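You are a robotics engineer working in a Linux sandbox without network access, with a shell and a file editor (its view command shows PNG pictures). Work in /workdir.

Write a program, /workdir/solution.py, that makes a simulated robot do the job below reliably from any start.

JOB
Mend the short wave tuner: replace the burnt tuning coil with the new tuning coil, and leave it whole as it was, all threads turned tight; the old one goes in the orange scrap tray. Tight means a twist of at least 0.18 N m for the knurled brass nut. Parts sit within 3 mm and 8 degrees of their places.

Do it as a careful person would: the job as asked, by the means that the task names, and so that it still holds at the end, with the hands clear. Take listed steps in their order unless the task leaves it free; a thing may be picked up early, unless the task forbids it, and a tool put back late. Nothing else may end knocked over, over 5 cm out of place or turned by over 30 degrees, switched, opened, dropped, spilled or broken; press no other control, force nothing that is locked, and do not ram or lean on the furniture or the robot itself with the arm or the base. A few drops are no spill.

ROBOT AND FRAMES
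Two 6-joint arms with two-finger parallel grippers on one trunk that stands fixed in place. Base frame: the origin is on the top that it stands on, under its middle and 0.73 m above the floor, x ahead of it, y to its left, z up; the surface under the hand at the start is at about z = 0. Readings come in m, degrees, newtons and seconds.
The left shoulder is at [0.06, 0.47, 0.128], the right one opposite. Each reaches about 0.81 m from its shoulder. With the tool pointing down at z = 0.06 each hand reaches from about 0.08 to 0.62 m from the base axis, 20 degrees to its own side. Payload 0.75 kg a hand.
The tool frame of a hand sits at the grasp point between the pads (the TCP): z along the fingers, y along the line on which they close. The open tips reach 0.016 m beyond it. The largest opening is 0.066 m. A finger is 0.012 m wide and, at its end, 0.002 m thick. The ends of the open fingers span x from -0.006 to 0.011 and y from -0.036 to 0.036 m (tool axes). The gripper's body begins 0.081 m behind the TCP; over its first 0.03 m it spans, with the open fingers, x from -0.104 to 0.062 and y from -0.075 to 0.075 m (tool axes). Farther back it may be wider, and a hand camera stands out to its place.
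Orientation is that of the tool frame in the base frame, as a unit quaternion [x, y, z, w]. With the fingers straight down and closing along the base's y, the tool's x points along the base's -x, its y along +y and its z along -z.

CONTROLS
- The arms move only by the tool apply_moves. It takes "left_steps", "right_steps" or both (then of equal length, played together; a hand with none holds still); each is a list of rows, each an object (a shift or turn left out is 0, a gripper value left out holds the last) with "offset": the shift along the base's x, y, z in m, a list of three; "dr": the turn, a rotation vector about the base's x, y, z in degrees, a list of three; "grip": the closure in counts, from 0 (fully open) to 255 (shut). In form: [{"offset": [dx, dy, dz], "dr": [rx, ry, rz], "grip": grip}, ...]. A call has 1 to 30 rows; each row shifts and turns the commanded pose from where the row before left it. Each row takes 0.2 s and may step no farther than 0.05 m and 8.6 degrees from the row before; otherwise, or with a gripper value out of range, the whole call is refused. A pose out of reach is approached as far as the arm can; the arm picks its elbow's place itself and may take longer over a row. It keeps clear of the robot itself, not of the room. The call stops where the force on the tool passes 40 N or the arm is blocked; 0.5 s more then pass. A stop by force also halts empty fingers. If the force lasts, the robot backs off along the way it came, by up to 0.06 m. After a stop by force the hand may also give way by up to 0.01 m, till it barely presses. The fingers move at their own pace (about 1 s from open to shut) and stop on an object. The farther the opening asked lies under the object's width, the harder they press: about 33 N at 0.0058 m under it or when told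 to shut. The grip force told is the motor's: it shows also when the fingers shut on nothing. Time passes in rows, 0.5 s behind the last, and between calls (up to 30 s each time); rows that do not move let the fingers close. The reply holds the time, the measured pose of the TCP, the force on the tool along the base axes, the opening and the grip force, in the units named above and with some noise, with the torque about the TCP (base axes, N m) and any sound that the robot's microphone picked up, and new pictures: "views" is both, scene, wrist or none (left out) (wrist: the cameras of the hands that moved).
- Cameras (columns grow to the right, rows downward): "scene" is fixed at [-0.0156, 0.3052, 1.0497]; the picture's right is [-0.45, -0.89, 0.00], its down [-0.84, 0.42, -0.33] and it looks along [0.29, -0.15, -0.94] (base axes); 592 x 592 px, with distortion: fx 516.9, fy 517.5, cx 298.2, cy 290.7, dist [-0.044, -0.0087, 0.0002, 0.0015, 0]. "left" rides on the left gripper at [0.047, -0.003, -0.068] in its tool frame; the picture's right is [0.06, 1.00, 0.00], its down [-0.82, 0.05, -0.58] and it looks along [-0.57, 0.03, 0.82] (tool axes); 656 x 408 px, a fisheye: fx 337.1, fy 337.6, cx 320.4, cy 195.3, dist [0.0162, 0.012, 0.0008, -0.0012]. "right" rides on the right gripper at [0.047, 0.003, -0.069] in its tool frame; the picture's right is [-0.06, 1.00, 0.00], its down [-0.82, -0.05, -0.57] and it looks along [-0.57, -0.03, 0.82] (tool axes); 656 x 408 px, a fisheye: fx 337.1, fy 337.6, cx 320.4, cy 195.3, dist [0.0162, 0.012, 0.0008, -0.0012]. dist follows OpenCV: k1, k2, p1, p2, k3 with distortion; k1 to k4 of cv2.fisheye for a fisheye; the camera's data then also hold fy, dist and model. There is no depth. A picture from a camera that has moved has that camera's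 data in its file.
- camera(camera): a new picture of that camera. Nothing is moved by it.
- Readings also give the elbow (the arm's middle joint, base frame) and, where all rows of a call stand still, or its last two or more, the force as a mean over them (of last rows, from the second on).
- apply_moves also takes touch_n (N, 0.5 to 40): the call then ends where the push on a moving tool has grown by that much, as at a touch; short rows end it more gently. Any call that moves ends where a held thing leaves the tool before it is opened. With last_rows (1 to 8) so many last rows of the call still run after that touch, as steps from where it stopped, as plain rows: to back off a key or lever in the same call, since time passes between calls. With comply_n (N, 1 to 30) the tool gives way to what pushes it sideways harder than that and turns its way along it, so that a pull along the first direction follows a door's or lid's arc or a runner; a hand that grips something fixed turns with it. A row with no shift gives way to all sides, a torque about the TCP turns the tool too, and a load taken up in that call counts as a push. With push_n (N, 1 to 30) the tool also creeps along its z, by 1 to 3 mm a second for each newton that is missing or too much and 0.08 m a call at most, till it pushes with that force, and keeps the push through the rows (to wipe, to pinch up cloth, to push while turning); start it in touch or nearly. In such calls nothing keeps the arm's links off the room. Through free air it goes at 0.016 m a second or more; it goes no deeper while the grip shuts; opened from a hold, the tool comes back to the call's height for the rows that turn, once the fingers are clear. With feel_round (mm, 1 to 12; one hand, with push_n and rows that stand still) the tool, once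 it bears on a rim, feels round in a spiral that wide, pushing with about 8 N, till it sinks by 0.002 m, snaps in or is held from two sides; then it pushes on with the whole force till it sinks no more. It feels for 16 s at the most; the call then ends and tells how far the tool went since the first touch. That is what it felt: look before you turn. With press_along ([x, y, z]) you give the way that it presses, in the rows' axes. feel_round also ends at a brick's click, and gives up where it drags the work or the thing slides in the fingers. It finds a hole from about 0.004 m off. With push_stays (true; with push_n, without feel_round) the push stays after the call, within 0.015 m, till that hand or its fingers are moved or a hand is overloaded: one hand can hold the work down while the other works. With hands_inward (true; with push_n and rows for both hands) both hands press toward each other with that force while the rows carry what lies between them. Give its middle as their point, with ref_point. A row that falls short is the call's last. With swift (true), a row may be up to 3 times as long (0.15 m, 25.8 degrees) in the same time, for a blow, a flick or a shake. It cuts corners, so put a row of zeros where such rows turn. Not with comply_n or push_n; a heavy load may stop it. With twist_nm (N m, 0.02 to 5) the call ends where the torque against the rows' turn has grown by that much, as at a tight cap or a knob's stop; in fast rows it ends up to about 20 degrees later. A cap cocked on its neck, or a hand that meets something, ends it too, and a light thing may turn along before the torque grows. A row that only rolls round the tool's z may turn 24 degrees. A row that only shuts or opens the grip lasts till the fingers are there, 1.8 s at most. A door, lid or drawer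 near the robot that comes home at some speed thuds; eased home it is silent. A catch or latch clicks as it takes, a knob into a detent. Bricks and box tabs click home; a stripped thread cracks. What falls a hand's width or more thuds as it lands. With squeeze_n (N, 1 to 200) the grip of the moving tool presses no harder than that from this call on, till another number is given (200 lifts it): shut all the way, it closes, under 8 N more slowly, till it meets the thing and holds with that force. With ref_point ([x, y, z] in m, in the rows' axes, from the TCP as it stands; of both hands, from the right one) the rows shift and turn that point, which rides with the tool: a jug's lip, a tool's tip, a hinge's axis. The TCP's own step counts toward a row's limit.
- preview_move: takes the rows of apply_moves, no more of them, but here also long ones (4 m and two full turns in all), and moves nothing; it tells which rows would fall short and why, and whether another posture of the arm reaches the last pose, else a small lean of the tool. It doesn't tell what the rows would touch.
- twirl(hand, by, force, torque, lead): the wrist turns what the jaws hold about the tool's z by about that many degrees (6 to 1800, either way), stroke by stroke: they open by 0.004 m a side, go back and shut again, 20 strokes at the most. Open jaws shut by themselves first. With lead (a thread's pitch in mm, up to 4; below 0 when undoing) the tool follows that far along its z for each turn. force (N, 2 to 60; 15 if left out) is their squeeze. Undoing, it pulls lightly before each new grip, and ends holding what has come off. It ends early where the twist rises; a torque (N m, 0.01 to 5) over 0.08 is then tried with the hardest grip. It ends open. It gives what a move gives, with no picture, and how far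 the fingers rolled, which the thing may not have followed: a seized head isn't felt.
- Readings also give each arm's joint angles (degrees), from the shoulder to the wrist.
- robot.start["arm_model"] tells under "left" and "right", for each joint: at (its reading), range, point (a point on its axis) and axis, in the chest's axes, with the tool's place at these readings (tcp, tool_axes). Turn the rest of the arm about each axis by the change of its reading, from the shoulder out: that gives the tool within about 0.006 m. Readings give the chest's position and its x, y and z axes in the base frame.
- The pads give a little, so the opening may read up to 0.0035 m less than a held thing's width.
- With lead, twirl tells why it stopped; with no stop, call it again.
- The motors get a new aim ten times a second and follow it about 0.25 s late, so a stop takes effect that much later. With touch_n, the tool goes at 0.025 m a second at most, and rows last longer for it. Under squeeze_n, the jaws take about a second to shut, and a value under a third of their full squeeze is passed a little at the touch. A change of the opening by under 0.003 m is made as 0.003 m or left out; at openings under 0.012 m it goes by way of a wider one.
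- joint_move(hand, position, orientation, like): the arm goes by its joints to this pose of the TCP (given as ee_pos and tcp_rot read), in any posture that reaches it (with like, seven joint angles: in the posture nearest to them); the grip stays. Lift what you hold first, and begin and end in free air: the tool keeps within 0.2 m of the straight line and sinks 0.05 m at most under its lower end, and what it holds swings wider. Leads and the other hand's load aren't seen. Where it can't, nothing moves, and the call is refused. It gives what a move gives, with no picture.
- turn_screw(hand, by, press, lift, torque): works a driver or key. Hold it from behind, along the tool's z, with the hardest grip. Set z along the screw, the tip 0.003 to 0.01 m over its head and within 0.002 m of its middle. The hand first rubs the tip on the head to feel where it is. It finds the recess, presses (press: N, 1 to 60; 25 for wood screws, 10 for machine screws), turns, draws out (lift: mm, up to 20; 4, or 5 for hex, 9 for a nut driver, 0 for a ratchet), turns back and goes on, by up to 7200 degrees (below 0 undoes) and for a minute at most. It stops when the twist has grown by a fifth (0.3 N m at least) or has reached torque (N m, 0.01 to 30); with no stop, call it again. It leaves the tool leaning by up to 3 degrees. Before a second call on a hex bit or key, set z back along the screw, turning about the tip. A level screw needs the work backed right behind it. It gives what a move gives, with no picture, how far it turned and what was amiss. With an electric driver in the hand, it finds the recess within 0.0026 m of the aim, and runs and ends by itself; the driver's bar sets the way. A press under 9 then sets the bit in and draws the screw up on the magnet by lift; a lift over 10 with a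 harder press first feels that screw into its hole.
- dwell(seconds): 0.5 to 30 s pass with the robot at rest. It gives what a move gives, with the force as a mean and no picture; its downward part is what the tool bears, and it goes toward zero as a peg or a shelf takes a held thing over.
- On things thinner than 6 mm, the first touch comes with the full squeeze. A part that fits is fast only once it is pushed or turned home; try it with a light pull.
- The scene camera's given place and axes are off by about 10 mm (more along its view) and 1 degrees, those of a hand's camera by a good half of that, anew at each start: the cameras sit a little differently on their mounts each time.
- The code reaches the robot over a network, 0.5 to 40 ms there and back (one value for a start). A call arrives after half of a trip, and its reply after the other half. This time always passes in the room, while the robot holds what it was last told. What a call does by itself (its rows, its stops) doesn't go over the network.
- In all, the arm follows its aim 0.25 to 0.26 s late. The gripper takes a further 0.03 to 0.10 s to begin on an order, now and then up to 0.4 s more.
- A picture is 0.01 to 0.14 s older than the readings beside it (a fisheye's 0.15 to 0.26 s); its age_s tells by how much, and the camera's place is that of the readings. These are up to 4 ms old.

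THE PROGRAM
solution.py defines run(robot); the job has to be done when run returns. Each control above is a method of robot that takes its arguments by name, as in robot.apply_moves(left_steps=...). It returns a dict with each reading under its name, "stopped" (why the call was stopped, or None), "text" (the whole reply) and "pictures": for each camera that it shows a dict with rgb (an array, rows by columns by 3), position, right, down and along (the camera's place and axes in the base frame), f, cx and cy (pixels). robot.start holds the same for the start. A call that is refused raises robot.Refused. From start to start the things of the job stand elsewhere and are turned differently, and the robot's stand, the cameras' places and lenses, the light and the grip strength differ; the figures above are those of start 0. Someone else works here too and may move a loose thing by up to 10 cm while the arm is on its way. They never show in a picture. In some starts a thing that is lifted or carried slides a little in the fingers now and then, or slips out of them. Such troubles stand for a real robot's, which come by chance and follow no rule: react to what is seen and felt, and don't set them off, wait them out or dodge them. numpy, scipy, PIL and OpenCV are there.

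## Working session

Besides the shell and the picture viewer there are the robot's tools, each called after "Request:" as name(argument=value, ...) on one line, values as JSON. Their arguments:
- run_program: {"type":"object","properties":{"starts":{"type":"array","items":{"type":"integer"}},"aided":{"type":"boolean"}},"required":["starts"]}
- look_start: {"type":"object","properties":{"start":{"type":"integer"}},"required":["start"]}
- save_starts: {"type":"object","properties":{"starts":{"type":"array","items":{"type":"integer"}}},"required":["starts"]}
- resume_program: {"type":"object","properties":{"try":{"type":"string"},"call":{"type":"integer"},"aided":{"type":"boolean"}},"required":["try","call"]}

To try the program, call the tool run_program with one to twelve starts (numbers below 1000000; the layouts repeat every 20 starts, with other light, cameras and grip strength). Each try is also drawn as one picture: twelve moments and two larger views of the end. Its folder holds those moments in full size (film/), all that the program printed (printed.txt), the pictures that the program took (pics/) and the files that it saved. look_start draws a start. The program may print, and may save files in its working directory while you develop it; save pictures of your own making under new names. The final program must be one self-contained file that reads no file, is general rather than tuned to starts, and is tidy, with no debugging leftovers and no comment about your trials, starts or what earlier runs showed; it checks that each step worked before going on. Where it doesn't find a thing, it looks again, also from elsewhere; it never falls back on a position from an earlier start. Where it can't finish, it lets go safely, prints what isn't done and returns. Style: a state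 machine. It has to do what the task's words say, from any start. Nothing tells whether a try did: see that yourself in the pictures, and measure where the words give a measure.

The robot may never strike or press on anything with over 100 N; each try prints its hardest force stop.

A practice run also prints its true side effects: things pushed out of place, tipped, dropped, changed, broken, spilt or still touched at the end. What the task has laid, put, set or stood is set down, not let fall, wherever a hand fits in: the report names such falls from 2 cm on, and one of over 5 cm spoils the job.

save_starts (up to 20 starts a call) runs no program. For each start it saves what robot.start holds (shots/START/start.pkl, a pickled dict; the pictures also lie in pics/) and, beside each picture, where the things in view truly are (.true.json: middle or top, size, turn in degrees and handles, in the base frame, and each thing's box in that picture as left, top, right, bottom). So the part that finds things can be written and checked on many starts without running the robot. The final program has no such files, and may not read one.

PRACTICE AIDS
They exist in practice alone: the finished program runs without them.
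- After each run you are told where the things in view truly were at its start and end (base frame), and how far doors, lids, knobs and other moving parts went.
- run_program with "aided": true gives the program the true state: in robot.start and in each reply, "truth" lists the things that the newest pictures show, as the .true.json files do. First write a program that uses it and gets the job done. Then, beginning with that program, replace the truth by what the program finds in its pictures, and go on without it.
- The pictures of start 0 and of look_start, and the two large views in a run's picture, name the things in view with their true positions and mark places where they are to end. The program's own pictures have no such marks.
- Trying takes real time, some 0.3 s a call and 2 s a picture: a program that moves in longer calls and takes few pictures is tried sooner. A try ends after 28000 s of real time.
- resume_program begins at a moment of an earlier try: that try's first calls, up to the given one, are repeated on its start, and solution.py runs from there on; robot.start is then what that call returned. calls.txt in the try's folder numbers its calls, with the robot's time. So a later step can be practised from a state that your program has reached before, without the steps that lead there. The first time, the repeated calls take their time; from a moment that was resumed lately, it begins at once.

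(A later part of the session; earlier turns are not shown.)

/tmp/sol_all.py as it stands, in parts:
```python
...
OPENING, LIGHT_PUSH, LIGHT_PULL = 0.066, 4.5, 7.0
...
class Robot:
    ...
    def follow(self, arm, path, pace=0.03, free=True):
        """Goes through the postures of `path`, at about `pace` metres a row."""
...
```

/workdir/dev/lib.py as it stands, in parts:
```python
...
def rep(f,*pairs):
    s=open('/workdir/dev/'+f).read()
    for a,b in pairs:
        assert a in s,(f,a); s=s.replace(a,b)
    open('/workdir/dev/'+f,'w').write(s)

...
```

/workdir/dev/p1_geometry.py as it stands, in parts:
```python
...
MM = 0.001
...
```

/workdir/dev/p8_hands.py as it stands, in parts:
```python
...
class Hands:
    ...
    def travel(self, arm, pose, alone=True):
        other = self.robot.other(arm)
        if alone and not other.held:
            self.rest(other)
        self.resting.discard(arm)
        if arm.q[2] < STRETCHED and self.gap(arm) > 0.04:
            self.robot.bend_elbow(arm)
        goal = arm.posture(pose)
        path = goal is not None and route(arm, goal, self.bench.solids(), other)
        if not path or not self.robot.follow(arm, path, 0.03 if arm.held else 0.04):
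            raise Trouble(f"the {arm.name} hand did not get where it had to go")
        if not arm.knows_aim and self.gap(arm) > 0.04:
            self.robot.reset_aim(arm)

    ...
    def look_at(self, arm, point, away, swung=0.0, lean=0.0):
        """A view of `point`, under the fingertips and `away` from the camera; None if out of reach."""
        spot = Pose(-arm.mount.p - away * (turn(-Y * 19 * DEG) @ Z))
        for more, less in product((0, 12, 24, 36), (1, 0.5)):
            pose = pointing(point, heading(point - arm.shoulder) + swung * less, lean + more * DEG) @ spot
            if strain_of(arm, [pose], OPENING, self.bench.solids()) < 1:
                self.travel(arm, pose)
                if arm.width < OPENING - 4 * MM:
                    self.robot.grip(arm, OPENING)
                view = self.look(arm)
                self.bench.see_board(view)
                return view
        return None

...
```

```bash
cd /workdir; cat dev/p1_geometry.py | head -60; cat dev/p6_room.py dev/p7_bench.py
```

```text
"""Mend the short wave tuner: change its burnt tuning coil for the new one.

The hand cameras measure everything against the tuner itself, which also tells
how far each arm truly is from its readings.  A state machine then takes off
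the nut, the can and the burnt coil, and puts on the new coil, the can and the
nut.  Lengths are in metres, angles in radians unless a name says otherwise.
"""
from collections import namedtuple
from functools import partial
from itertools import islice, product

import cv2
import numpy as np
from scipy.linalg import block_diag
from scipy.ndimage import gaussian_filter1d
from scipy.spatial.distance import cdist
from scipy.spatial.transform import Rotation

MM = 0.001
DEG = np.pi / 180
X, Y, Z = np.eye(3)


class Trouble(Exception):
    """A step did not work out."""


# ---------------------------------------------------------------- geometry

def turn(vector):
    return cv2.Rodrigues(np.asarray(vector, float))[0]


def turn_of(matrix):
    return Rotation.from_matrix(matrix).as_rotvec()


def norm(v):
    return np.linalg.norm(v, axis=-1)


def unit(v):
    return v / np.maximum(norm(v), 1e-12)[..., None]


def cross(a, b):
    return a[..., [1, 2, 0]] * b[..., [2, 0, 1]] - a[..., [2, 0, 1]] * b[..., [1, 2, 0]]


def heading(v):
    return np.arctan2(v[1], v[0])


def level(angle):
    return np.array([np.cos(angle), np.sin(angle), 0.0])


def wrap(angle, period=2 * np.pi):
    return (angle + period / 2) % period - period / 2

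# ---------------------------------------------------------------- free space

# Spheres (x, y, z, radius) that cover a finger, y counted from its pad, and the rest of a hand.
FINGER_SPHERES = np.array([[1, 1.5, 14, 3], [6, 1.5, 14, 3], [-1, 3, 6, 4], [6, 3, 6, 4], [-3, 4, -3, 5], [7, 4, -3, 5],
                           [-8, 8, -18, 9], [9, 8, -18, 9], [-12, 15, -42, 15], [15, 15, -42, 15],
                           [0, 20, -68, 22]]) * MM
HAND_SPHERES = np.array([[0, -58, -95, 23], [0, -29, -95, 24], [0, 0, -95, 24], [0, 29, -95, 24], [0, 58, -95, 23],
                         [51, 0, -75, 18], [32, 0, -100, 20], [-58, 0, -120, 27], [-88, 8, -120, 27],
                         [-88, -8, -120, 27], [0, 0, -135, 40], [0, 0, -200, 40]]) * MM

Box = namedtuple("Box", "pose low high")
Cylinder = namedtuple("Cylinder", "pose radius low high")


def distance(solid, points):
    """How far the points are outside a box or cylinder; negative inside."""
    local = (points - solid.pose.p) @ solid.pose.R
    if isinstance(solid, Box):
        beyond = np.maximum(solid.low - local, local - solid.high)
    else:
        beyond = np.stack([norm(local[:, :2]) - solid.radius,
                           np.maximum(solid.low - local[:, 2], local[:, 2] - solid.high)], 1)
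    return norm(np.maximum(beyond, 0)) + np.minimum(beyond.max(1), 0)


def finger_spheres(width):
    finger = FINGER_SPHERES + [0, width / 2, 0, 0]
    return np.vstack([finger, finger * [1, -1, 1, 1]])


def hand_spheres(arm):
    """Spheres that cover the hand as it is now, and what it holds."""
    load = arm.held.part.surface(arm.held.grasp.inv()) if arm.held else np.zeros((0, 3))
    return np.vstack([finger_spheres(arm.width), HAND_SPHERES, np.c_[load, np.zeros(len(load))]])


def cloud(arm, postures, spheres):
    """The hand's spheres and the forearm's, in the base frame, at all the postures."""
    rows = []
    for q in postures:
        tool, joints, _ = arm.true_chain(q)
        forearm = np.linspace(joints[4], joints[2], 6)[1:]
        rows += [np.c_[tool @ spheres[:, :3], spheres[:, 3]], np.c_[forearm, [0.04] * 5]]
    return np.vstack(rows)


def hand_cloud(arm, poses, width):
    return cloud(arm, arm.postures(poses), np.vstack([finger_spheres(width), HAND_SPHERES]))


def cloud_gap(one, other):
    return (cdist(one[:, :3], other[:, :3]) - one[:, 3:] - other[:, 3]).min()


def clearance(arm, postures, spheres, solids, other=None):
    """The least gap, over the postures, between the arm and the solids or the other arm."""
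    swept = cloud(arm, postures, spheres)
    gaps = [(distance(solid, swept[:, :3]) - swept[:, 3]).min() for solid in solids]
    if other is not None:
        gaps.append(cloud_gap(swept, cloud(other, [other.q], hand_spheres(other))) - 0.012)
    return min(gaps)


def route(arm, goal, solids, other, margin=0.015):
    """Postures that lead to posture `goal` over all solids, lifted no higher than needed; or None."""
    spheres = hand_spheres(arm)
    ends = clearance(arm, [arm.q, goal], spheres, solids, other)
    lift = np.array([0, -1, 0, 0, 0.7, 0]) * DEG
    for first, second in sorted(product((0, 5, 11, 19, 30), repeat=2), key=sum):
        corners = [arm.q, arm.q + first * lift, goal + second * lift, goal]
        path = [q for a, b in zip(corners, corners[1:]) if (a != b).any()
                for q in np.linspace(a, b, 2 + int(np.abs((b - a) * [2, 2, 1.5, 1, 1, 0.5]).max() / (4 * DEG)))[1:]]
        path = np.clip(path or [goal], *arm.limits.T)
        if clearance(arm, path, spheres, solids, other) >= min(margin, ends - 1 * MM):
            return list(path)
    return None


def strain_of(arm, poses, width, solids):
    """How awkward a row of nearby tool poses is for the arm; infinite if it is impossible."""
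    if poses[0].axis[2] > -0.42:
        return np.inf
    postures = arm.postures(poses)
    ease = min(arm.ease(q) for q in postures)
    if ease < 1 * DEG:
        return np.inf
    finger_gap = clearance(arm, postures, finger_spheres(width), solids)
    hand_gap = clearance(arm, postures, HAND_SPHERES, solids)
    if finger_gap < 0.7 * MM or hand_gap < 4 * MM:
        return np.inf
    lacks = np.maximum([(14 - ease / DEG) / 8, (20 - hand_gap / MM) / 12, (3 - finger_gap / MM) / 2], 0)
    return lacks @ lacks + 0.3 * (postures[0][5] / np.pi) ** 2 + 0.15 * postures[0][3] ** 2


# ---------------------------------------------------------------- the bench

Hold = namedtuple("Hold", "part grasp")
# How the can may hang, by its top from the rod's tip or by its mouth from the coil: the place of its top in mm,
# its lean in degrees, and the step in which the lean's heading is tried.
HANGING_CAN = [((0, 0, 143), 0, 360), ((8, 0, 143), 10, 45), ((17, 0, 140), 18, 30), ((37, 0, 163), 32, 30),
               ((51, 0, 156), 47, 15)]


def load_pose(arm):
    return arm.tool @ arm.held.grasp.inv()


def convincing(found):
    return found.found >= 28 and found.share > 0.5


def plausible(found):
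    return found.found >= 22 and found.share > (0.3 if found.found >= 50 else 0.4)


def likelier(expected, other):
    """The fit at the expected place, unless the other is clearly better."""
    return other if other.share > expected.share + 0.1 and other.found > expected.found else expected


def right_way_round(view, part, outline, found, doubt):
    """The fit as it is, unless the part's two ends show clearly that it is the other way round."""
    flipped = part.flipped(found.pose)
    other = fit(view, outline, flipped, doubt, view.reach(flipped.p, spread(2 * MM, 0)))
    return other if merit(other) > 1.12 * merit(found) else found


class Bench:
    """What is known of the things on the board, and how pictures keep it up to date."""

    def __init__(self, robot):
        self.survey = Survey(robot)
        self.on_rod = {part: part.home for part in (BURNT, CAN, NUT)}
        self.places, self.gains = {}, {}
        self.robot_posts = [Cylinder(Pose(arm.shoulder), 0.08, -1, 0.03) for arm in robot.arms]
        self.robot_posts.append(Cylinder(Pose(), 0.08, 0, 1))
        self.board = np.array([[np.inf, np.inf], [-np.inf, -np.inf]])

    @property
    def tuner(self):
        return self.survey.tuner

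    def pose_of(self, thing):
        return self.tuner + Z * self.on_rod[thing] if thing in self.on_rod else self.places.get(thing)

    def floor(self, places):
        """The height of the board, or of the bench in front of it."""
        return BOARD_TOP * (places[..., 0] > self.board[0, 0])

    def is_on_rod(self, pose):
        return norm((pose.p - self.tuner.p)[:2]) < 9 * MM and pose.axis[2] > 0.9

    def hangs_on_rod(self, part, pose):
        """Whether it is the can, come down over the rod but with its hole beside the tip."""
        tip = self.tuner.p + Z * ROD_TOP
        return part is CAN and pose.axis[2] > 0.55 and distance(CAN.solid(pose), tip[None])[0] < 3 * MM

    def is_round_rod(self, part, pose):
        return self.is_on_rod(pose) or self.hangs_on_rod(part, pose)

    def is_home(self, part, within=1.5 * MM):
        return abs(self.on_rod.get(part, np.inf) - part.home) < within

    def is_in_tray(self, part):
        if part not in self.places or TRAY not in self.places:
            return False
        middle = self.places[TRAY].inv() @ part.middle(self.places[part])
        return bool(((middle > TRAY.low) & (middle < TRAY.high))[:2].all())

    def is_parked(self, part):
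        if part not in self.places:
            return False
        middle = self.tuner.inv() @ part.middle(self.places[part])
        return norm(middle[:2] - PARKING[part]).min() < 0.02

    def forget(self, thing):
        self.on_rod.pop(thing, None)
        self.places.pop(thing, None)

    def note(self, thing, pose):
        self.forget(thing)
        if isinstance(thing, Part) and self.is_on_rod(pose) and not self.hangs_on_rod(thing, pose):
            self.on_rod[thing] = max(pose.p[2], thing.home)
        elif isinstance(thing, Part):
            self.places[thing] = pose + Z * max(0, self.floor(thing.middle(pose)) - thing.surface(pose)[:, 2].min())
        else:
            self.places[thing] = upright(pose.p * [1, 1, 0], heading(pose.R[:, 0]))

    def tuner_solids(self, without):
        """The tuner with all that is on its rod."""
        return ([TUNER.solid(self.tuner), Box(self.tuner, *CAPACITOR), Cylinder(self.tuner, ROD_RADIUS, 0, ROD_TOP)]
                + [part.solid(self.pose_of(part)) for part in self.on_rod if part is not without])

    def solids(self, without=None):
        """All that an arm must not touch.  The things behind the board count as a stepped wall.

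        The wall at the bench's left end counts as nearer than it is, for the upper arm stands out behind the elbow.
        """
        near, far = min(self.board[0, 0], 0.25), np.clip(self.board[1, 0], 0.45, 0.8)
        left = max(0.55, self.tuner.p[1] + 0.64 if self.survey.knows_tuner else 0)
        solids = [Box(Pose(), -np.ones(3), np.array([1, 1, 0])),
                  Box(Pose(X * near), np.array([-3 * MM, -1, -1]), np.array([1, 1, BOARD_TOP])), *self.robot_posts,
                  Box(Pose(X * far), np.array([0, -1, 0]), np.array([1, 1, 0.15])),
                  Box(Pose(X * far), np.array([0.07, -1, 0]), np.array([1, 1, 0.28])),
                  Box(Pose(Y * left), np.array([-1, 0, 0]), np.ones(3))]
        if self.survey.knows_tuner:
            solids += self.tuner_solids(without)
        for thing, pose in self.places.items():
            if thing is TRAY:
                for low, high in zip(TRAY.low + [[0, 0, 0], [0, 0, 0], [0, 0, 0], [0.096, 0, 0], [0, 0.126, 0]],
                                     TRAY.high - [[0, 0, 0.026], [0.096, 0, 0], [0, 0.126, 0], [0, 0, 0], [0, 0, 0]]):
                    solids.append(Box(pose, low, high))
            elif thing is not without:
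                solids.append(thing.solid(pose))
        return solids

    def tuner_outline(self, eye):
        edges, top = TUNER.outline(eye), max([0.07, *self.on_rod.values()])
        if top < ROD_TOP - 6 * MM and not any(self.hangs_on_rod(*placed) for placed in self.places.items()):
            return edges + rod_outline(eye, top + 2 * MM)
        if self.is_home(CAN):
            edges.append(ring(CAN.radius, CAN.home, pale_edge))
        if self.is_home(NUT, 0.7 * MM):
            edges.append(half_ring(eye, NUT.radius, NUT.home, ends(is_brass), False, 40))
        return edges

    def view(self, picture, arm):
        view = View(picture, arm, self.gains.get(arm))
        self.gains[arm] = view.gain
        self.survey.drift(view)
        if arm not in self.survey.known_mounts and arm.width > OPENING - 4 * MM:
            self.survey.see_fingers(view)
        return view

    def see_tuner(self, view):
        """Looks for the tuner where it was, then allows for a nudge, then searches the view."""
        survey = self.survey
        if survey.knows_tuner:
            if survey.see_tuner(view, self.tuner_outline):
                return True
            survey.loosen(6 * MM, 3 * DEG)
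            if survey.see_tuner(view, self.tuner_outline):
                return True
        return survey.find_tuner(view, self.tuner_outline)

    def see_board(self, view):
        mask = (is_board(cv2.blur(view.image, (5, 5))) & (view.hidden == 0)).astype(np.uint8)
        count, labels, stats, _ = cv2.connectedComponentsWithStats(cv2.erode(mask, np.ones((3, 3), np.uint8)))
        if count > 1 and stats[1:, 4].max() > 12000:
            pixels = np.argwhere(labels == 1 + stats[1:, 4].argmax())[::11, ::-1].astype(float)
            points = view.at_height(pixels, BOARD_TOP)
            near = points[norm(points - view.pose.p) < 1.8 * view.pose.p[2], :2]
            if len(near) > 100:
                low, high = np.percentile(near, [0.3, 99.7], axis=0)
                self.board = np.array([np.minimum(self.board[0], low), np.maximum(self.board[1], high)])

    def see_hold(self, view):
        """Measures how the held part sits between the fingers, in which it may have slid or swung."""
        part, grasp = view.arm.held
        grip = grasp.inv() @ (-Z * part.grip_depth)
        to_base = np.kron(np.eye(2), view.tool.R) @ lever(grasp.inv().p - grip)
        doubt = to_base @ spread(np.array([2, 0.7, 2]) * MM, np.array([0.8, 4, 0.8]) * DEG) @ to_base.T
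        found = as_before = fit(view, part.held_outline, load_pose(view.arm), doubt, 12)
        if found.share < 0.7:
            guesses = [view.tool @ Pose(grip, turn(Y * angle)) @ Pose(-grip) @ grasp.inv()
                       for angle in np.arange(-56, 57, 8) * DEG]
            shifts = grid(view.tool.R[:, 0] * 2.5 * MM, view.tool.axis * 2.5 * MM, int(part.length / (8 * MM)) + 2)
            found = likelier(found, best_fit(view, part.held_outline, guesses, shifts, 2.5 * MM, doubt))
        if part in (NUT, NEW):
            found = right_way_round(view, part, part.held_outline, found, doubt)
        if convincing(found):
            view.arm.held = Hold(part, found.pose.inv() @ view.tool)
        view.cover(part.surface(load_pose(view.arm)))
        return convincing(found) or plausible(as_before)

    def fit_on_rod(self, view, part):
        doubt = self.survey.doubt(view, self.pose_of(part).p) + spread([0.4 * MM, 0.4 * MM, 3 * MM], 1 * DEG)
        heights = np.arange(part.home, ROD_TOP + part.mouth + 2 * MM, 2 * MM)
        return best_fit(view, part.outline, [self.tuner + Z * z for z in heights], np.zeros((1, 3)), 2 * MM, doubt)

    def fit_hanging_can(self, view):
        guesses = [Pose(self.tuner.p, turn(Z * way * DEG)) @ Pose(np.array(top) * MM, turn(Y * lean * DEG))
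                   for top, lean, step in HANGING_CAN for way in range(0, 360, step)]
        return search(view, CAN, CAN.outline, guesses, spread(6 * MM, 6 * DEG), partial(self.hangs_on_rod, CAN))

    def fit_in_place(self, view, thing):
        pose = self.places[thing]
        found = fit(view, thing.outline, pose, thing.doubt, view.reach(pose.p, spread(2 * MM, 0)))
        return found if found.share > 0.7 else likelier(found, search(view, thing, thing.outline, [pose], thing.doubt))

    def could_show(self, view, thing, pose):
        """Whether a thing could be at `pose`, clear of the tuner, and would be in plain sight there."""
        if not self.may_be_at(thing, pose.p):
            return False
        if isinstance(thing, Block):
            return True
        if self.is_on_rod(pose):
            return pose.p[2] > thing.home - 6 * MM
        if view.shows(view.project(thing.surface(pose))).mean() < 0.75:
            return False
        inner = min(thing.radius, thing.length / 2)
        core = pose @ np.linspace(-Z * inner, Z * (inner - thing.length), 4)
        sight = np.linspace(thing.middle(pose), view.pose.p, 80)
        return all(distance(solid, core).min() > inner - 6 * MM and distance(solid, sight).min() > 3 * MM
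                   for solid in self.tuner_solids(thing))

    def see(self, view, thing):
        """The thing's pose as this view shows it, at its known place or else within a push of it; or None."""
        found = (self.fit_on_rod(view, thing) if thing in self.on_rod
                 else self.fit_in_place(view, thing) if thing in self.places else NO_FIT)
        others = [NO_FIT]
        if not convincing(found):
            others.append(search(view, thing, thing.outline, list(self.guesses(view, thing)), thing.doubt,
                                 lambda pose: self.could_show(view, thing, pose)))
        if thing is CAN and found.share < 0.7 and self.may_be_at(CAN, self.tuner.p):
            others.append(self.fit_hanging_can(view))
        other = max(others, key=merit)
        if convincing(other) and merit(other) > (29 if thing is CAN else 20):
            found = likelier(found, other)
        if found.found and isinstance(thing, Part) and not self.is_round_rod(thing, found.pose):
            found = right_way_round(view, thing, thing.outline, found, thing.doubt)
        if not plausible(found):
            return None
        self.note(thing, found.pose)
        return self.places.get(thing, found.pose)

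    def refresh(self, view, without=None):
        """Looks again at the loose things whose places are in the view."""
        for thing, pose in list(self.places.items()):
            in_view = view.shows(view.project(pose.p), hiding=thing is not TRAY)
            if thing is not without and in_view and norm(pose.p - view.pose.p) < 0.4:
                self.see(view, thing)

    def guesses(self, view, thing):
        """Poses on the board, on the tuner's deck, on the can and on the rod that would suit the view."""
        ledges = []
        if isinstance(thing, Part):
            yield from (self.tuner + Z * z for z in np.arange(thing.home, ROD_TOP + thing.mouth + 2 * MM, 5 * MM))
            ledges.append((TUNER.solid(self.tuner), DECK))
        if thing is NUT and CAN in self.on_rod:
            ledges.append((CAN.solid(self.pose_of(CAN)), self.on_rod[CAN]))
        pixels = [pixel for pixel in patches(view, thing) if self.may_be_at(thing, view.at_height(pixel, 0.04))]
        for pixel in pixels[:12]:
            yield from thing.rests(view, pixel, self.floor(view.at_height(pixel, 2 * BOARD_TOP)))
            for solid, top in ledges:
                yield from (pose for pose in thing.rests(view, pixel, top)
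                            if distance(solid, thing.middle(pose)[None] * [1, 1, 0] + Z * top)[0] < 5 * MM)

    def may_be_at(self, thing, place):
        known = self.pose_of(thing)
        if known is not None and norm((place - known.p)[:2]) > 0.16:
            return False
        return bool(((place[:2] > self.board[0] - [0.27, 0.15]) & (place[:2] < self.board[1] + [-0.01, 0.15])).all())

    def free_spots(self, part, spots):
        """Those of the spots round the tuner that are level and have room for the part."""
        spots = self.tuner @ np.c_[spots, np.zeros(len(spots))]
        spots[:, 2] = self.floor(spots)
        room = max(part.radius, part.length / 2)
        on_board = ((spots[:, :2] > self.board[0] + room) & (spots[:, :2] < self.board[1] - room)).all(1)
        before_board = (spots[:, 0] < self.board[0, 0] - room - 0.01) & (norm(spots) > 0.195)
        gaps = np.min([distance(solid, spots + Z * 8 * MM) for solid in self.solids(part)[2:]], axis=0)
        return spots[(on_board | before_board) & (gaps > room + 0.018)]


# Places to put parts aside, in the tuner's frame.  The nut goes on the bench, as the board gives under the work.
PARKING = {NUT: [(-0.185, -0.08), (-0.185, 0.08), (-0.185, -0.14), (-0.185, 0.14), (-0.185, -0.21), (-0.185, 0.21),
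                 (-0.22, -0.15), (-0.22, 0.15), (-0.105, 0.06), (-0.105, -0.06)],
           CAN: [(-0.1, -0.125), (-0.1, 0.19), (-0.105, -0.09), (-0.105, 0.16), (-0.105, -0.19), (0.115, -0.10),
                 (0.12, 0.06)]}
SPARE_ROOM = [(-0.06, 0.22), (-0.03, -0.115), (0.0, 0.2), (0.04, -0.115), (-0.08, 0.3), (-0.1, -0.125), (0.08, 0.22),
              (0.0, 0.36), (0.11, -0.14), (0.09, 0.32), (-0.11, 0.12)]
```

```bash
cd /workdir; cat dev/p4_things.py; cat dev/x11.py
```

```text
# ---------------------------------------------------------------- the things

# The tuner's frame has its origin under the rod, at the height of the base frame.
BOARD_TOP, TRAY_FLOOR, DECK, ROD_TOP = 0.010, 0.014, 0.056, 0.141
ROD_RADIUS, BORE = 2.9 * MM, 3.66 * MM
CAPACITOR = np.array([[-0.025, 0.08, DECK], [0.035, 0.12, 0.094]])


def is_board(colour):
    return blueness(colour) > 0.1


def is_case(colour):
    return (np.abs(blueness(colour) - 0.03) < 0.045) & (np.abs(brightness(colour) - 0.45) < 0.22)


def is_brass(colour):
    return (blueness(colour) < np.where(brightness(colour) > 0.85, -0.025, -0.08)) & (greenness(colour) > 0.022)


def is_orange(colour):
    return (blueness(colour) < -0.22) & (greenness(colour) < -0.01)


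def is_wood(colour):
    return (np.abs(blueness(colour) + 0.17) < 0.1) & (np.abs(greenness(colour) - 0.005) < 0.022)


def is_pale(colour):
    return (np.abs(blueness(colour)) < 0.075) & (brightness(colour) > 0.5)


def is_white(colour):
    return (np.abs(blueness(colour)) < 0.09) & (brightness(colour) > 0.68)


def is_burnt(colour):
    return (brightness(colour) < 0.33 + 0.2 * (blueness(colour) < -0.03)) & (np.abs(blueness(colour) + 0.06) < 0.11)


def is_metal(colour):
    return (np.abs(blueness(colour) - 0.02) < 0.09) & (brightness(colour) > 0.33)


def is_grey(colour):
    return (np.abs(blueness(colour) - 0.01) < 0.09) & (brightness(colour) > 0.24)


def ends(colour):
    """The test for an edge at which a colour ends."""
    return lambda inside, outside: colour(inside) & ~colour(outside)


def meets(colour, other):
    return lambda inside, outside: colour(inside) & other(outside)


def either(test, other):
    return lambda inside, outside: test(inside, outside) | other(inside, outside)


def pale_edge(inside, outside):
    return is_pale(inside) & (norm(inside - outside) > 0.16)


def grey_edge(inside, outside):
    return is_grey(inside) & ((norm(inside - outside) > 0.16) | is_board(outside))


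def mirror_edge(inside, outside):
    return (is_grey(inside) | is_board(inside)) & (norm(inside - outside) > 0.07)


def brass_edge(inside, outside):
    """Where brass ends; a face that mirrors a lamp is white, and only a little brighter than the bench."""
    glaring = is_white(inside) & is_pale(outside) & (brightness(outside) < 0.96 * brightness(inside))
    return (is_brass(inside) | glaring) & ~is_brass(outside)


def glare_edge(inside, outside):
    return is_white(inside) & (brightness(outside) < brightness(inside) - 0.15)


def mouth_edge(inside, outside):
    return (brightness(inside) < 0.36) & (brightness(outside) > brightness(inside) + 0.1)


def winding_edge(inside, outside):
    return (blueness(inside) < -0.06) & (blueness(outside) > blueness(inside) + 0.12)


def pit_edge(inside, outside):
    return brightness(outside) < 0.7 * brightness(inside)


def hole_edge(inside, outside):
    return is_metal(inside) & (pit_edge(inside, outside) | is_brass(outside) | is_board(outside))


def dark_edge(inside, outside):
    return (brightness(inside) < 0.33) & (brightness(outside) > brightness(inside) + 0.12)


def fingers(width):
    def outline(eye):
        edges = []
        for side in (1, -1):
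            corners = finger_outline(width, side)
            for a, b in zip(corners, corners[1:]):
                edges.append(segment(a + 0.07 * (b - a), b - 0.07 * (b - a), a + b - 2 * corners.mean(0),
                                     dark_edge, 1.5 * MM))
        return edges
    return outline


def thread_edge(inside, outside):
    return (is_brass(inside) | is_white(inside) & is_brass(outside)) & (norm(inside - outside) > 0.07)


def faces(eye, z, way):
    """Whether the eye looks on to an end face at height z that is turned `way`, up or down."""
    return way * (eye[2] - z) > 0.25 * norm(eye)


def bore(radius, z, test, count=20):
    rim = ring(radius, z, test, count)
    return rim._replace(outward=-rim.outward)


def holes(eye, height, radius=BORE, test=hole_edge):
    """The rim of a part's bore, in whichever end face the eye looks on."""
    return [bore(radius, z, test) for z, way in ((0.0, 1), (-height, -1)) if faces(eye, z, way)]


class Block:
    """A box that stands on the board."""

    def __init__(self, name, colour, low, high, rounding, test):
        self.name, self.colour, self.rounding, self.test = name, colour, rounding, test
        self.low, self.high = np.array(low), np.array(high)
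        self.size = min(self.high[:2] - self.low[:2]) / 2
        self.doubt = spread([self.size / 5, self.size / 5, 3 * MM], [1 * DEG, 1 * DEG, 8 * DEG])

    def outline(self, eye):
        return box_outline(eye, self.low, self.high, self.rounding, self.test)

    def solid(self, pose):
        return Box(pose, self.low, self.high)

    def middle(self, pose):
        return pose @ ((self.low + self.high) / 2)

    def rests(self, view, pixel, ground):
        """The poses in which the thing would show at `pixel`."""
        middle = view.at_height(pixel, self.high[2]) - Z * self.high[2]
        centred = Pose((self.low + self.high) * [-0.5, -0.5, 0])
        return [upright(middle, yaw) @ centred for yaw in np.arange(-90, 270, 12) * DEG]


class Part:
    """A round part; its frame lies in the middle of its top face, with z out of that face.

    The rod enters its bore at the depth `mouth`.  Laid on the rod, its top comes
    to the height `loose`, and pressed or screwed down to the height `home`.
    """

    pins, squeeze = 0.0, 200
    doubt = spread([4 * MM, 4 * MM, 2.5 * MM], [1.5 * DEG, 1.5 * DEG, 8 * DEG])

    def __init__(self):
        self.size = self.radius
        self.length = self.height + self.pins

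    def held_outline(self, eye):
        return self.outline(eye)

    def solid(self, pose):
        return Cylinder(pose, self.radius, -self.length, 0)

    def surface(self, pose):
        """Points all over the part."""
        depths = np.linspace(0, self.length, 2 + int(self.length / 0.02))
        return pose @ np.vstack([ring(r, -depth, None, count).points for depth in depths
                                 for r, count in ((self.radius, 16), (self.radius / 2, 4))])

    def grasp(self, tilt, beyond):
        """The tool's pose in the part's frame, with the grip point `beyond` the tool's centre."""
        return pointing(-Z * self.grip_depth, 0.0, tilt) @ Pose(-Z * beyond)

    def standing(self, place):
        return Pose(place + Z * self.length)

    def middle(self, pose):
        return pose @ (-Z * self.length / 2)

    def flipped(self, pose):
        return pose @ Pose(-Z * self.height, turn(Y * np.pi))

    def lying(self, place, way, lean=0.0):
        """The part on its side over `place`, with its top towards the heading `way` and raised by `lean`."""
        middle = place + Z * (self.radius * np.cos(lean) + self.length / 2 * abs(np.sin(lean)))
        return Pose(middle, turn(Z * way) @ turn(Y * (np.pi / 2 - lean))) @ Pose(Z * self.length / 2)

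    def rests(self, view, pixel, ground):
        """The poses in which the part would show at `pixel`."""
        top, side = (view.at_height(pixel, ground + rise) - Z * rise for rise in (self.length, self.radius))
        return ([self.standing(top), Pose(top, turn(Y * np.pi))]
                + [self.lying(side, way) for way in np.arange(0, 360, 15) * DEG])


class Nut(Part):
    name, colour = "nut", staticmethod(is_brass)
    radius, height, grip_depth, beyonds = 12.6 * MM, 13 * MM, 5 * MM, (12 * MM, 15 * MM)
    mouth, home, loose = 13 * MM, ROD_TOP, ROD_TOP + 5.5 * MM
    head, collar = 9.8 * MM, 8.6 * MM

    def flipped(self, pose):
        return pose @ Pose(-Z * self.head, turn(Y * np.pi))

    def held_outline(self, eye):
        return [edges._replace(test=either(edges.test, glare_edge)) for edges in self.outline(eye)]

    def outline(self, eye):
        """A knurled head on a narrower collar.  From the side, its faces mirror the board and lose their colour."""
        head, collar, test = self.head, self.collar, brass_edge
        if abs(eye[2] + head / 2) < 0.37 * norm(eye):
            rim = seam(eye, self.radius, -head, -Z, test)
            return [seam(eye, self.radius, 0, Z, test), only(rim, np.abs(rim.points @ unit(cross(Z, eye))) > collar),
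                    seam(eye, collar, -self.height, -Z, test), *flanks(eye, self.radius, -head, 0, test)]
        edges = cylinder_outline(eye, self.radius, -head, 0, test)
        edges.append(ring(collar, -self.height, meets(is_brass, is_brass), 32) if eye[2] < 0
                     else half_ring(eye, self.radius, 0, thread_edge, True))
        return edges + holes(eye, self.height, 3.2 * MM, thread_edge)


class Can(Part):
    name, colour = "can", staticmethod(is_pale)
    radius, height, grip_depth, beyonds = 26.05 * MM, 72 * MM, 20 * MM, (7 * MM,)
    mouth, home, loose, squeeze = 2 * MM, 0.128, 0.128, 14

    def held_outline(self, eye):
        return self.outline(eye, mirror_edge)

    def outline(self, eye, test=grey_edge):
        edges = cylinder_outline(eye, self.radius, -self.height, 0, test, 5 * MM)
        if faces(eye, 0.0, 1):
            edges[0] = ring(self.radius, 0, either(test, meets(is_board, is_pale)), 64)
        if faces(eye, -self.height, -1):
            edges[1] = ring(self.radius - 0.5 * MM, -self.height, either(mouth_edge, grey_edge), 64)
        if norm(eye) < 0.32 and (faces(eye, 0.0, 1) or norm(eye[:2]) < -0.27 * eye[2]):
            edges.append(bore(BORE, 0.0 if eye[2] > 0 else -2 * MM, hole_edge, 30))
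        return edges


class Coil(Part):
    radius, height, grip_depth, beyonds = 16 * MM, 52 * MM, 19 * MM, (7 * MM, 11 * MM, 14 * MM)
    mouth, home, loose, pins = 52 * MM, 0.118, 0.126, 8 * MM


class NewCoil(Coil):
    name, colour = "new coil", staticmethod(is_orange)

    def outline(self, eye):
        first, last, joint = -12 * MM, -44 * MM, meets(is_grey, is_orange)
        return (cylinder_outline(eye, self.radius, -self.height, 0, grey_edge)[:2] + holes(eye, self.height)
                + flanks(eye, self.radius, first, 0, grey_edge)
                + flanks(eye, self.radius, -self.height, last, grey_edge)
                + flanks(eye, self.radius + 0.3 * MM, last, first, winding_edge)
                + [seam(eye, self.radius, first, -Z, joint), seam(eye, self.radius, last, Z, joint)])


class BurntCoil(Coil):
    name, colour = "burnt coil", staticmethod(is_burnt)

    def held_outline(self, eye):
        return self.outline(eye, either(ends(is_burnt), dark_edge)) + holes(eye, self.height, test=pit_edge)

    def outline(self, eye, test=ends(is_burnt)):
        return cylinder_outline(eye, self.radius, -self.height, 0, test)


NUT, CAN, NEW, BURNT = Nut(), Can(), NewCoil(), BurntCoil()
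TUNER = Block("tuner", is_case, (-0.06, -0.055, 0.016), (0.06, 0.135, DECK), 4 * MM, meets(is_case, is_board))
TRAY = Block("scrap tray", is_orange, (-0.05, -0.065, BOARD_TOP), (0.05, 0.065, 0.04), 4 * MM, ends(is_orange))
STAND = Block("coil stand", is_wood, (-0.025, -0.025, BOARD_TOP), (0.025, 0.025, 0.02), 0.5 * MM, ends(is_wood))


def rod_outline(eye, low):
    """The rod from its chamfered tip down to the height `low`."""
    high = ROD_TOP - 1.8 * MM
    return (flanks(eye, ROD_RADIUS, low, high, ends(is_brass), max(0.8 * MM, (high - low) / 20))
            + [half_ring(eye, 1.9 * MM, ROD_TOP, ends(is_brass), False, 20)])


def stripe_heading(view, pose):
    """The heading of the red stripe on a coil's top face, which lies over its pins; or None."""
    angles, radii = np.arange(0, 360) * DEG, np.linspace(6, 13, 8) * MM
    flat = radii[:, None] * np.stack([np.cos(angles), np.sin(angles), 0 * angles], 1)[:, None]
    pixels = view.project(upright(pose.p) @ flat)
    colours = view.colours(pixels)
    redness = np.where(view.shows(pixels) & ~is_brass(colours), -greenness(colours) - blueness(colours) / 3, np.nan)
    redness = np.nan_to_num(redness - np.nanmedian(redness)).mean(1)
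    profile = gaussian_filter1d(redness[:180] + redness[180:], 3, mode="wrap")
    weights = np.maximum(profile - profile.max() / 2, 0)
    return np.angle(weights @ np.exp(2j * angles[:180])) / 2 if profile.max() > 0.04 else None


def patches(view, thing):
    """Pixels in the middle of patches that have the thing's colour, those of about its size first."""
    mask = thing.colour(cv2.blur(view.image, (3, 3))).astype(np.uint8)
    mask = cv2.morphologyEx(mask, cv2.MORPH_CLOSE, np.ones((5, 5), np.uint8)) * (view.hidden == 0)
    depth = cv2.distanceTransform(np.pad(mask, 1), cv2.DIST_L2, 5)[1:-1, 1:-1]
    peaks = (depth > 2.5) & (depth == cv2.dilate(depth, np.ones((15, 15), np.uint8)))
    pixels = np.argwhere(peaks)[:, ::-1].astype(float)
    places = view.at_height(pixels, 0.03)
    sizes = depth[peaks] * norm(places - view.pose.p) / view.focal[0] / thing.size
    chosen = []
    for k in np.argsort(np.abs(sizes - 0.9)):
        apart = all(norm(places[k] - places[other]) > 1.3 * thing.size for other in chosen)
        if apart and 0.18 < sizes[k] < 2.2 and norm(places[k] - view.pose.p) < min(0.6, 30 * thing.size):
            chosen.append(k)
    return pixels[chosen]


def search(view, thing, outline, guesses, doubt, possible=bool):
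    """The best fit of a thing at or near one of the guessed poses, which may be far off."""
    step = max(2.5 * MM, thing.size / 6)
    return best_fit(view, outline, guesses, grid(X * step, Y * step, int(thing.size / step)), step, doubt, possible)




# ======================= experiment: can let go beside the rod's tip; whole sweep =======================
_take_off_can = Job.take_off_can
RNG = np.random.default_rng()
LEFT = [15, 14, 16, 7, 22, 27]
def mischief(job):
    """taking off the can"""
    robot, bench = job.robot, job.bench
    job.find(CAN)
    if not LEFT:
        if not bench.is_parked(CAN):
            job.put_aside(CAN); return job.take_off_can
        spots = [(x, y + bench.tuner.p[1]) for x in (0.22, 0.34, 0.46) for y in (-0.34, 0.42)] + list(product((0.02, 0.11), (-0.27, -0.13, 0.13, 0.27)))
        for x, y in spots:
            point = np.array([x, y, 0.02])
            for arm in job.nearest_arms(point):
                try:
                    v = job.look_at(arm, point, 0.3); say("SWEEP", point * 1e3, arm.name, bool(v), arm.q / DEG)
                    if v: break
                except Trouble as t:
                    print("SWEEP", point * 1e3, arm.name, t, arm.q / DEG); job.resting.clear()
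        return None
    plan = job.plan(CAN, [bench.tuner + Z * CAN.loose])
    if plan is None:
        job.put_aside(CAN); return job.take_off_can
    job.take(CAN, plan); arm = plan.arm; job.lift(arm)
    offset = LEFT.pop(0) * MM * level(RNG.uniform(0, 6.28))
    spun = job.spin_for(arm, [bench.tuner + Z * CAN.loose])
    job.travel(arm, (spun + offset) @ arm.held.grasp + Z * job.rise(CAN, spun))
    robot.go(arm, (spun + offset) @ arm.held.grasp + Z * (job.rise(CAN, spun) - 12 * MM), 0.01)
    print("MISCHIEF", offset * 1e3)
    robot.grip(arm, OPENING)
    raise Trouble("mischief")
Job.take_off_can = mischief
```

```bash
cd /workdir/dev; export PYTHONPATH=.:$PYTHONPATH; cp -r /workdir/dev /tmp/dev_bak_042; python3 - <<'E'
from ed import rep
rep('p1_geometry.py', ('''    """A step did not work out."""
''','''    """A step did not work out."""


class NoWay(Trouble):
    """An arm has no free way to a pose, and has not set out."""
'''))
rep('p8_hands.py', ('''        if not path or not self.robot.follow(arm, path, 0.03 if arm.held else 0.04):
''','''        if not path:
            raise NoWay(f"the {arm.name} hand has no free way to where it has to go")
        if not self.robot.follow(arm, path, 0.03 if arm.held else 0.04):
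'''),
('''                self.travel(arm, pose)
                if arm.width < OPENING - 4 * MM:
''','''                try:
                    self.travel(arm, pose)
                except NoWay:
                    continue
                if arm.width < OPENING - 4 * MM:
'''))
E
cat lib.py; cat debug.py; cat L; ls ../runs | tail -20; cat t_hang.py | head -60
```

```text
import glob,sys,pickle
sys.path.insert(0,'/workdir/dev')
src=''.join(open(f).read() for f in sorted(glob.glob('/workdir/dev/p[0-9]*.py')))
open('/tmp/sol_all.py','w').write(src)
exec(compile(src,'/tmp/sol_all.py','exec'))
from mont import mont
np.set_printoptions(precision=2,suppress=True,linewidth=200)
class Link:
    def __init__(s,start): s.start=start
def draw(view,outline,pose,sc=1,flip=True,im=None,col=(0,255,0)):
    if im is None:
        im=cv2.resize(np.clip(view.image[:,:,::-1]*255,0,255).astype(np.uint8),None,fx=sc,fy=sc,interpolation=cv2.INTER_CUBIC)
    for e in outline(pose.inv()@view.pose.p):
        if len(e.points)==0: continue
        px=view.project(pose@e.points); ok=view.shows(px)
        for p,o in zip(px,ok): cv2.circle(im,tuple(int(x) for x in np.clip((p+0.5)*sc-0.5,-1e4,1e4)*16),14,col if o else (0,0,255),-1,cv2.LINE_AA,4)
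    return im[::-1,::-1].copy() if flip else im
def mmdeg(d): return np.r_[d[:3]*1e3,d[3:]/DEG]
def fit_dims(groups,model,P,prior=None,iters=6,doubt=None,verbose=True):
    """groups: list of (views,pose). Gauss-Newton over dims P and per-group poses."""
    P=P.copy(); poses=[g[1] for g in groups]; doubt=spread(5*MM,3*DEG) if doubt is None else doubt
    for it in range(iters):
        reach=[7,7,4,4,3,3,3,3][it]
        n=len(P); H=np.zeros((n+6*len(groups),)*2); b=np.zeros(len(H)); res=[]
        for gi,(views,g0) in enumerate(groups):
            pose=poses[gi]
            for v in views:
                eye=pose.inv()@v.pose.p; E=model(P)(eye)
                dE=[model(P+1e-6*np.eye(n)[k])(eye) for k in range(n)]
                for ei,e in enumerate(E):
                    if len(e.points)==0 or any(len(d[ei].points)!=len(e.points) for d in dE): continue
                    seen=v.shows(v.project(pose@e.points))
                    if not seen.any(): continue
                    rows,off=measure(v,lambda _:[e],pose,reach)
                    m=off[np.arange(len(off)),np.abs(off).argmin(1)]; m=np.clip(m,-1e3,1e3)
                    J=np.zeros((len(m),len(H))); J[:,n+6*gi:n+6*gi+6]=rows
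                    for k in range(n): J[:,k]=(rows[:,:3]*(((dE[k][ei].points-e.points)/1e-6)[seen]@pose.R.T)).sum(1)
                    w=1/(1+(m/max(0.8,reach/3))**2)**2/0.5**2
                    H+=J.T@(J*w[:,None]); b+=J.T@(w*m); res+=list(m)
            s=slice(n+6*gi,n+6*gi+6); Pi=np.linalg.inv(doubt); H[s,s]+=Pi; b[s]-=Pi@pose.change_from(g0)
        pr=np.full(n,3*MM) if prior is None else prior
        H[:n,:n]+=np.diag(1/pr**2)
        d=np.linalg.solve(H,b); P+=d[:n]; poses=[p.moved(d[n+6*i:n+6*i+6]) for i,p in enumerate(poses)]
        res=np.array(res)
        if verbose: print(P*1e3,(np.abs(res)<1).mean().round(2),np.median(np.abs(res)).round(2))
    return P,poses
def rep(f,*pairs):
    s=open('/workdir/dev/'+f).read()
    for a,b in pairs:
        assert a in s,(f,a); s=s.replace(a,b)
    open('/workdir/dev/'+f,'w').write(s)

PARTS={p.name:p for p in (NUT,CAN,NEW,BURNT,TRAY,STAND,TUNER)}
class Run:
        s.d=pickle.load(open(f'/workdir/runs/{path}/views.pkl','rb')); s.views=s.d['views']; s.calls=s.d['calls']
    def at(s,call):
        """(job, view, record) as they were just before the view at this call was used"""
        v=min(s.views,key=lambda v:abs(v['call']-call))
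        job=Job(Link(s.d['start'])); arm=getattr(job.robot,v['arm']); b=job.bench
        arm.q,arm.width,arm.errors=v['q'],v['width'],v['errors']
        b.survey.tuner=Pose(*v['tuner']); b.survey.knows_tuner=True
        b.on_rod={PARTS[n]:z for n,z in v['on_rod'].items()}; b.places={PARTS[n]:Pose(*x) for n,x in v['places'].items()}
        if v['held']: arm.held=Hold(PARTS[v['held'][0]],Pose(*v['held'][1:]))
        return job,View(v['pic'],arm,v['gain']),v
def grid_im(ims,cols,path):
    h=max(i.shape[0] for i in ims); w=max(i.shape[1] for i in ims)
    out=np.zeros((h*((len(ims)+cols-1)//cols),w*cols,3),np.uint8)
    for k,i in enumerate(ims): out[h*(k//cols):h*(k//cols)+i.shape[0],w*(k%cols):w*(k%cols)+i.shape[1]]=i
    cv2.imwrite(path,out)
def crop_at(im,v,p,sc,h=220):
    c=(v.size-1-v.project(p))*sc; x,y=int(c[0]),int(c[1]); im=cv2.copyMakeBorder(im,600,600,600,600,0); return im[max(0,y+600-h):y+600+h,max(0,x+600-h):x+600+h]


# ======================= dev logging only =======================
import pickle, traceback, time, sys
np.set_printoptions(precision=1, suppress=True, linewidth=200)
LOG, VIEWS, CALLS = [], [], []


def say(*a):
    LOG.append(f"{len(CALLS):4d} " + " ".join(str(x) for x in a))


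def md(d):
    return np.r_[d[:3] * 1e3, d[3:] / DEG]


class Logged:
    def __init__(self, link):
        self.link, self.start, self.Refused = link, link.start, link.Refused
        self.truth = None

    def __getattr__(self, name):
        def call(**k):
            r = getattr(self.link, name)(**k)
            CALLS.append((name, k, {x: y for x, y in r.items() if x not in ("pictures",)}))
            if name == "camera": self.truth = r.get("truth")
            extra = [l for l in r["text"].split("\n") if not l.startswith(("time_s", "left_", "right_", "chest", "left joints", "right joints", "truth", "head pan")) and name != "camera"]
            if extra: say("!!", extra)
            return r
        return call


def wrap_method(cls, name, after, before=None):
    orig = getattr(cls, name)
    def f(self, *a, **k):
        if before: before(self, *a, **k)
        r = orig(self, *a, **k)
        if after: after(self, r, *a, **k)
        return r
    f.__name__, f.__doc__ = orig.__name__, orig.__doc__
    setattr(cls, name, f)


FITS = []
_fit = fit
def fit(views, outline, *a, **k):
    f = _fit(views, outline, *a, **k); FITS.append(f); return f
_best = best_fit
def best_fit(*a, **k):
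    f = _best(*a, **k); FITS.append(f); return f

TRUE = {NUT: "knurled brass nut", CAN: "screening can", NEW: "new tuning coil", BURNT: "burnt tuning coil", TRAY: "orange scrap tray", TUNER: "tuner case", STAND: ""}
JOB = []
def true_of(thing):
    for t in JOB[0].robot.link.truth or []:
        if t["name"] == TRUE[thing] and "centre" in t: return t
def vs_truth(thing, pose):
    t = true_of(thing)
    if not t or pose is None: return ""
    c = pose @ (-Z * thing.length / 2) if isinstance(thing, Part) else pose @ np.array([0, 0.04 * (thing is TUNER), t["centre"][2]])
    return f"err {(c - t['centre']) * 1e3} tilt {np.arccos(np.clip(pose.axis[2], -1, 1)) / DEG:.0f}/{t['tilt']}"
_pl = plausible
def plausible(f): FITS.append(f); return _pl(f)
_cv = convincing
def convincing(f): FITS.append(f); return _cv(f)
def lastfit():
    return f"{FITS[-1].found}/{FITS[-1].share:.2f}" if FITS else "-"
def on_view(self, v, pic, arm):
    VIEWS.append(dict(call=len(CALLS), arm=arm.name, pic=pic, q=arm.q, width=arm.width, errors=arm.errors, gain=v.gain, tuner=(self.tuner.p, self.tuner.R),
                      on_rod={p.name: z for p, z in self.on_rod.items()}, places={p.name: (x.p, x.R) for p, x in self.places.items()},
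                      held=arm.held and (arm.held.part.name, arm.held.grasp.p, arm.held.grasp.R), truth=JOB[0].robot.link.truth))
    say("view", len(VIEWS) - 1, arm.name)
wrap_method(Bench, "view", on_view)
wrap_method(Bench, "see", lambda s, r, v, t, **k: say("  see", t.name, lastfit(), None if r is None else (r.p * 1e3), "rod" if t in s.on_rod else "", vs_truth(t, r)), lambda *a, **k: FITS.clear())
PRE = {}
def pre_tuner(s, v): FITS.clear(); PRE["t"] = v.pose.inv() @ (s.tuner @ (Z * ROD_TOP))
wrap_method(Bench, "see_tuner", lambda s, r, v: say("  tuner", r, len(FITS), lastfit(), "rod moved in view", v.pose.R @ (v.pose.inv() @ (s.tuner @ (Z * ROD_TOP)) - PRE["t"]) * 1e3, vs_truth(TUNER, s.tuner)), pre_tuner)
def pre_hold(s, v): FITS.clear(); PRE["h"] = v.arm.held.grasp
wrap_method(Bench, "see_hold", lambda s, r, v: say("  hold", r, len(FITS), lastfit(), "change", md(v.arm.held.grasp.inv().change_from(PRE["h"].inv())), vs_truth(v.arm.held.part, load_pose(v.arm))), pre_hold)
def state_of(arm):
    o = f"{arm.name[0]} w {arm.width * 1e3:.1f} up {arm.upthrust:.1f} tw {arm.twist:.2f}"
    p = load_pose(arm) if arm.held else arm.tool
    return o + f" {'load' if arm.held else 'tool'} {(JOB[0].bench.tuner.inv() @ p).p * 1e3}"
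wrap_method(Hands, "plan", lambda s, r, part, *a, **k: say("plan", part.name, r and (r.arm.name, round(np.arctan2(r.grasp.axis[0], -r.grasp.axis[2]) / DEG), r.arm.posture(r.pose @ r.grasp) / DEG)))
wrap_method(Hands, "close_on", lambda s, r, arm, *a: say("gripped", state_of(arm)))
wrap_method(Hands, "lower", lambda s, r, arm, *a: say("lowered", f"{r * 1e3:.1f}", state_of(arm)))
wrap_method(Robot, "reset_aim", lambda s, r, arm: say("  reset aim", arm.slack / DEG))
wrap_method(Robot, "exert", lambda s, r, arm, force, *a, **k: say("  exert", force, state_of(arm)))
wrap_method(Robot, "roll", lambda s, r, arm, angle, *a, **k: say("  roll", round(angle / DEG, 1), state_of(arm)))
wrap_method(Robot, "feel", lambda s, r, arm, rise, *a, **k: say("  feel", round(rise * 1e3, 1), r, len(CALLS) - PRE["f"], state_of(arm)), lambda *a, **k: PRE.update(f=len(CALLS)))
wrap_method(Robot, "settle", lambda s, r, arm, *a, **k: say("  settle", len(CALLS) - PRE["s"], md(a[0].change_from(arm.tool))), lambda *a, **k: PRE.update(s=len(CALLS)))
for _n in [n for n, f in vars(Job).items() if callable(f) and f.__doc__ and f.__doc__[0].islower()]:
    wrap_method(Job, _n, None, lambda s, *a, n=_n: say("STATE", n))
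_stripe = stripe_heading
def stripe_heading(v, p):
    r = _stripe(v, p); say("  stripe", r and round(r / DEG, 1)); return r
_print = print
def print(*a):
    say("PRINT", *a); _print(len(CALLS), *a)
    if sys.exc_info()[0] is Trouble: say("   at", " > ".join(f.name for f in traceback.extract_tb(sys.exc_info()[2]) if f.name != "f"))
    elif sys.exc_info()[0]: _print("UNEXPECTED", traceback.format_exc()[-900:])


def run(robot):
    job = Job(Logged(robot)); JOB.append(job)
    try:
        job.run()
    except Exception:
        print(traceback.format_exc()[-900:])
    finally:
        open("log.txt", "w").write("\n".join(LOG) + "\n")
        pickle.dump(dict(start=robot.start, views=VIEWS, calls=CALLS), open("views.pkl", "wb"))
#!/bin/bash
awk -v a=$2 -v b=$3 '$1>=a && $1<=b' /workdir/runs/$1/log.txt | grep -v "^ *[0-9]* view" | cut -c1-${4:-130}
039_start1006
039_start1007
039_start1008
039_start1009
040_start1010
040_start1011
040_start1012
040_start1013
040_start1014
040_start1015
040_start1016
040_start1017
040_start1018
040_start1019
041_start200
041_start202
041_start219
042_start200
042_start202
042_start219
"""replay see(CAN) with the can forgotten, on all views of the runs; report against the truth"""
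from lib import *
import time
for run in sys.argv[1:]:
    R=Run(run); n=ok=miss=0; t0=time.time()
    for v in R.views[10:]:
        t=[x for x in v['truth'] or [] if x['name']=='screening can' and 'centre' in x]
        if v['held'] or not t or not (t[0]['centre'][2]>0.1): continue
        job,view,v=R.at(v['call']); b=job.bench; b.board=np.array([[0.2,b.tuner.p[1]-0.4],[0.53,b.tuner.p[1]+0.48]])
        if not view.shows(view.project(np.array(t[0]['centre']))): continue
        b.forget(CAN); p=b.see(view,CAN); n+=1
        e=None if p is None else (CAN.middle(p)-t[0]['centre'])*1e3
        good=p is not None and norm(e)<9 and abs(np.arccos(p.axis[2])/DEG-t[0]['tilt'])<5; ok+=good
        if not good: print(run,v['call'],'tilt',t[0]['tilt'],'dist',round(norm(view.pose.p-t[0]['centre']),2),e,p and round(np.arccos(p.axis[2])/DEG))
    print(run,ok,'of',n,round(time.time()-t0),'s')
```

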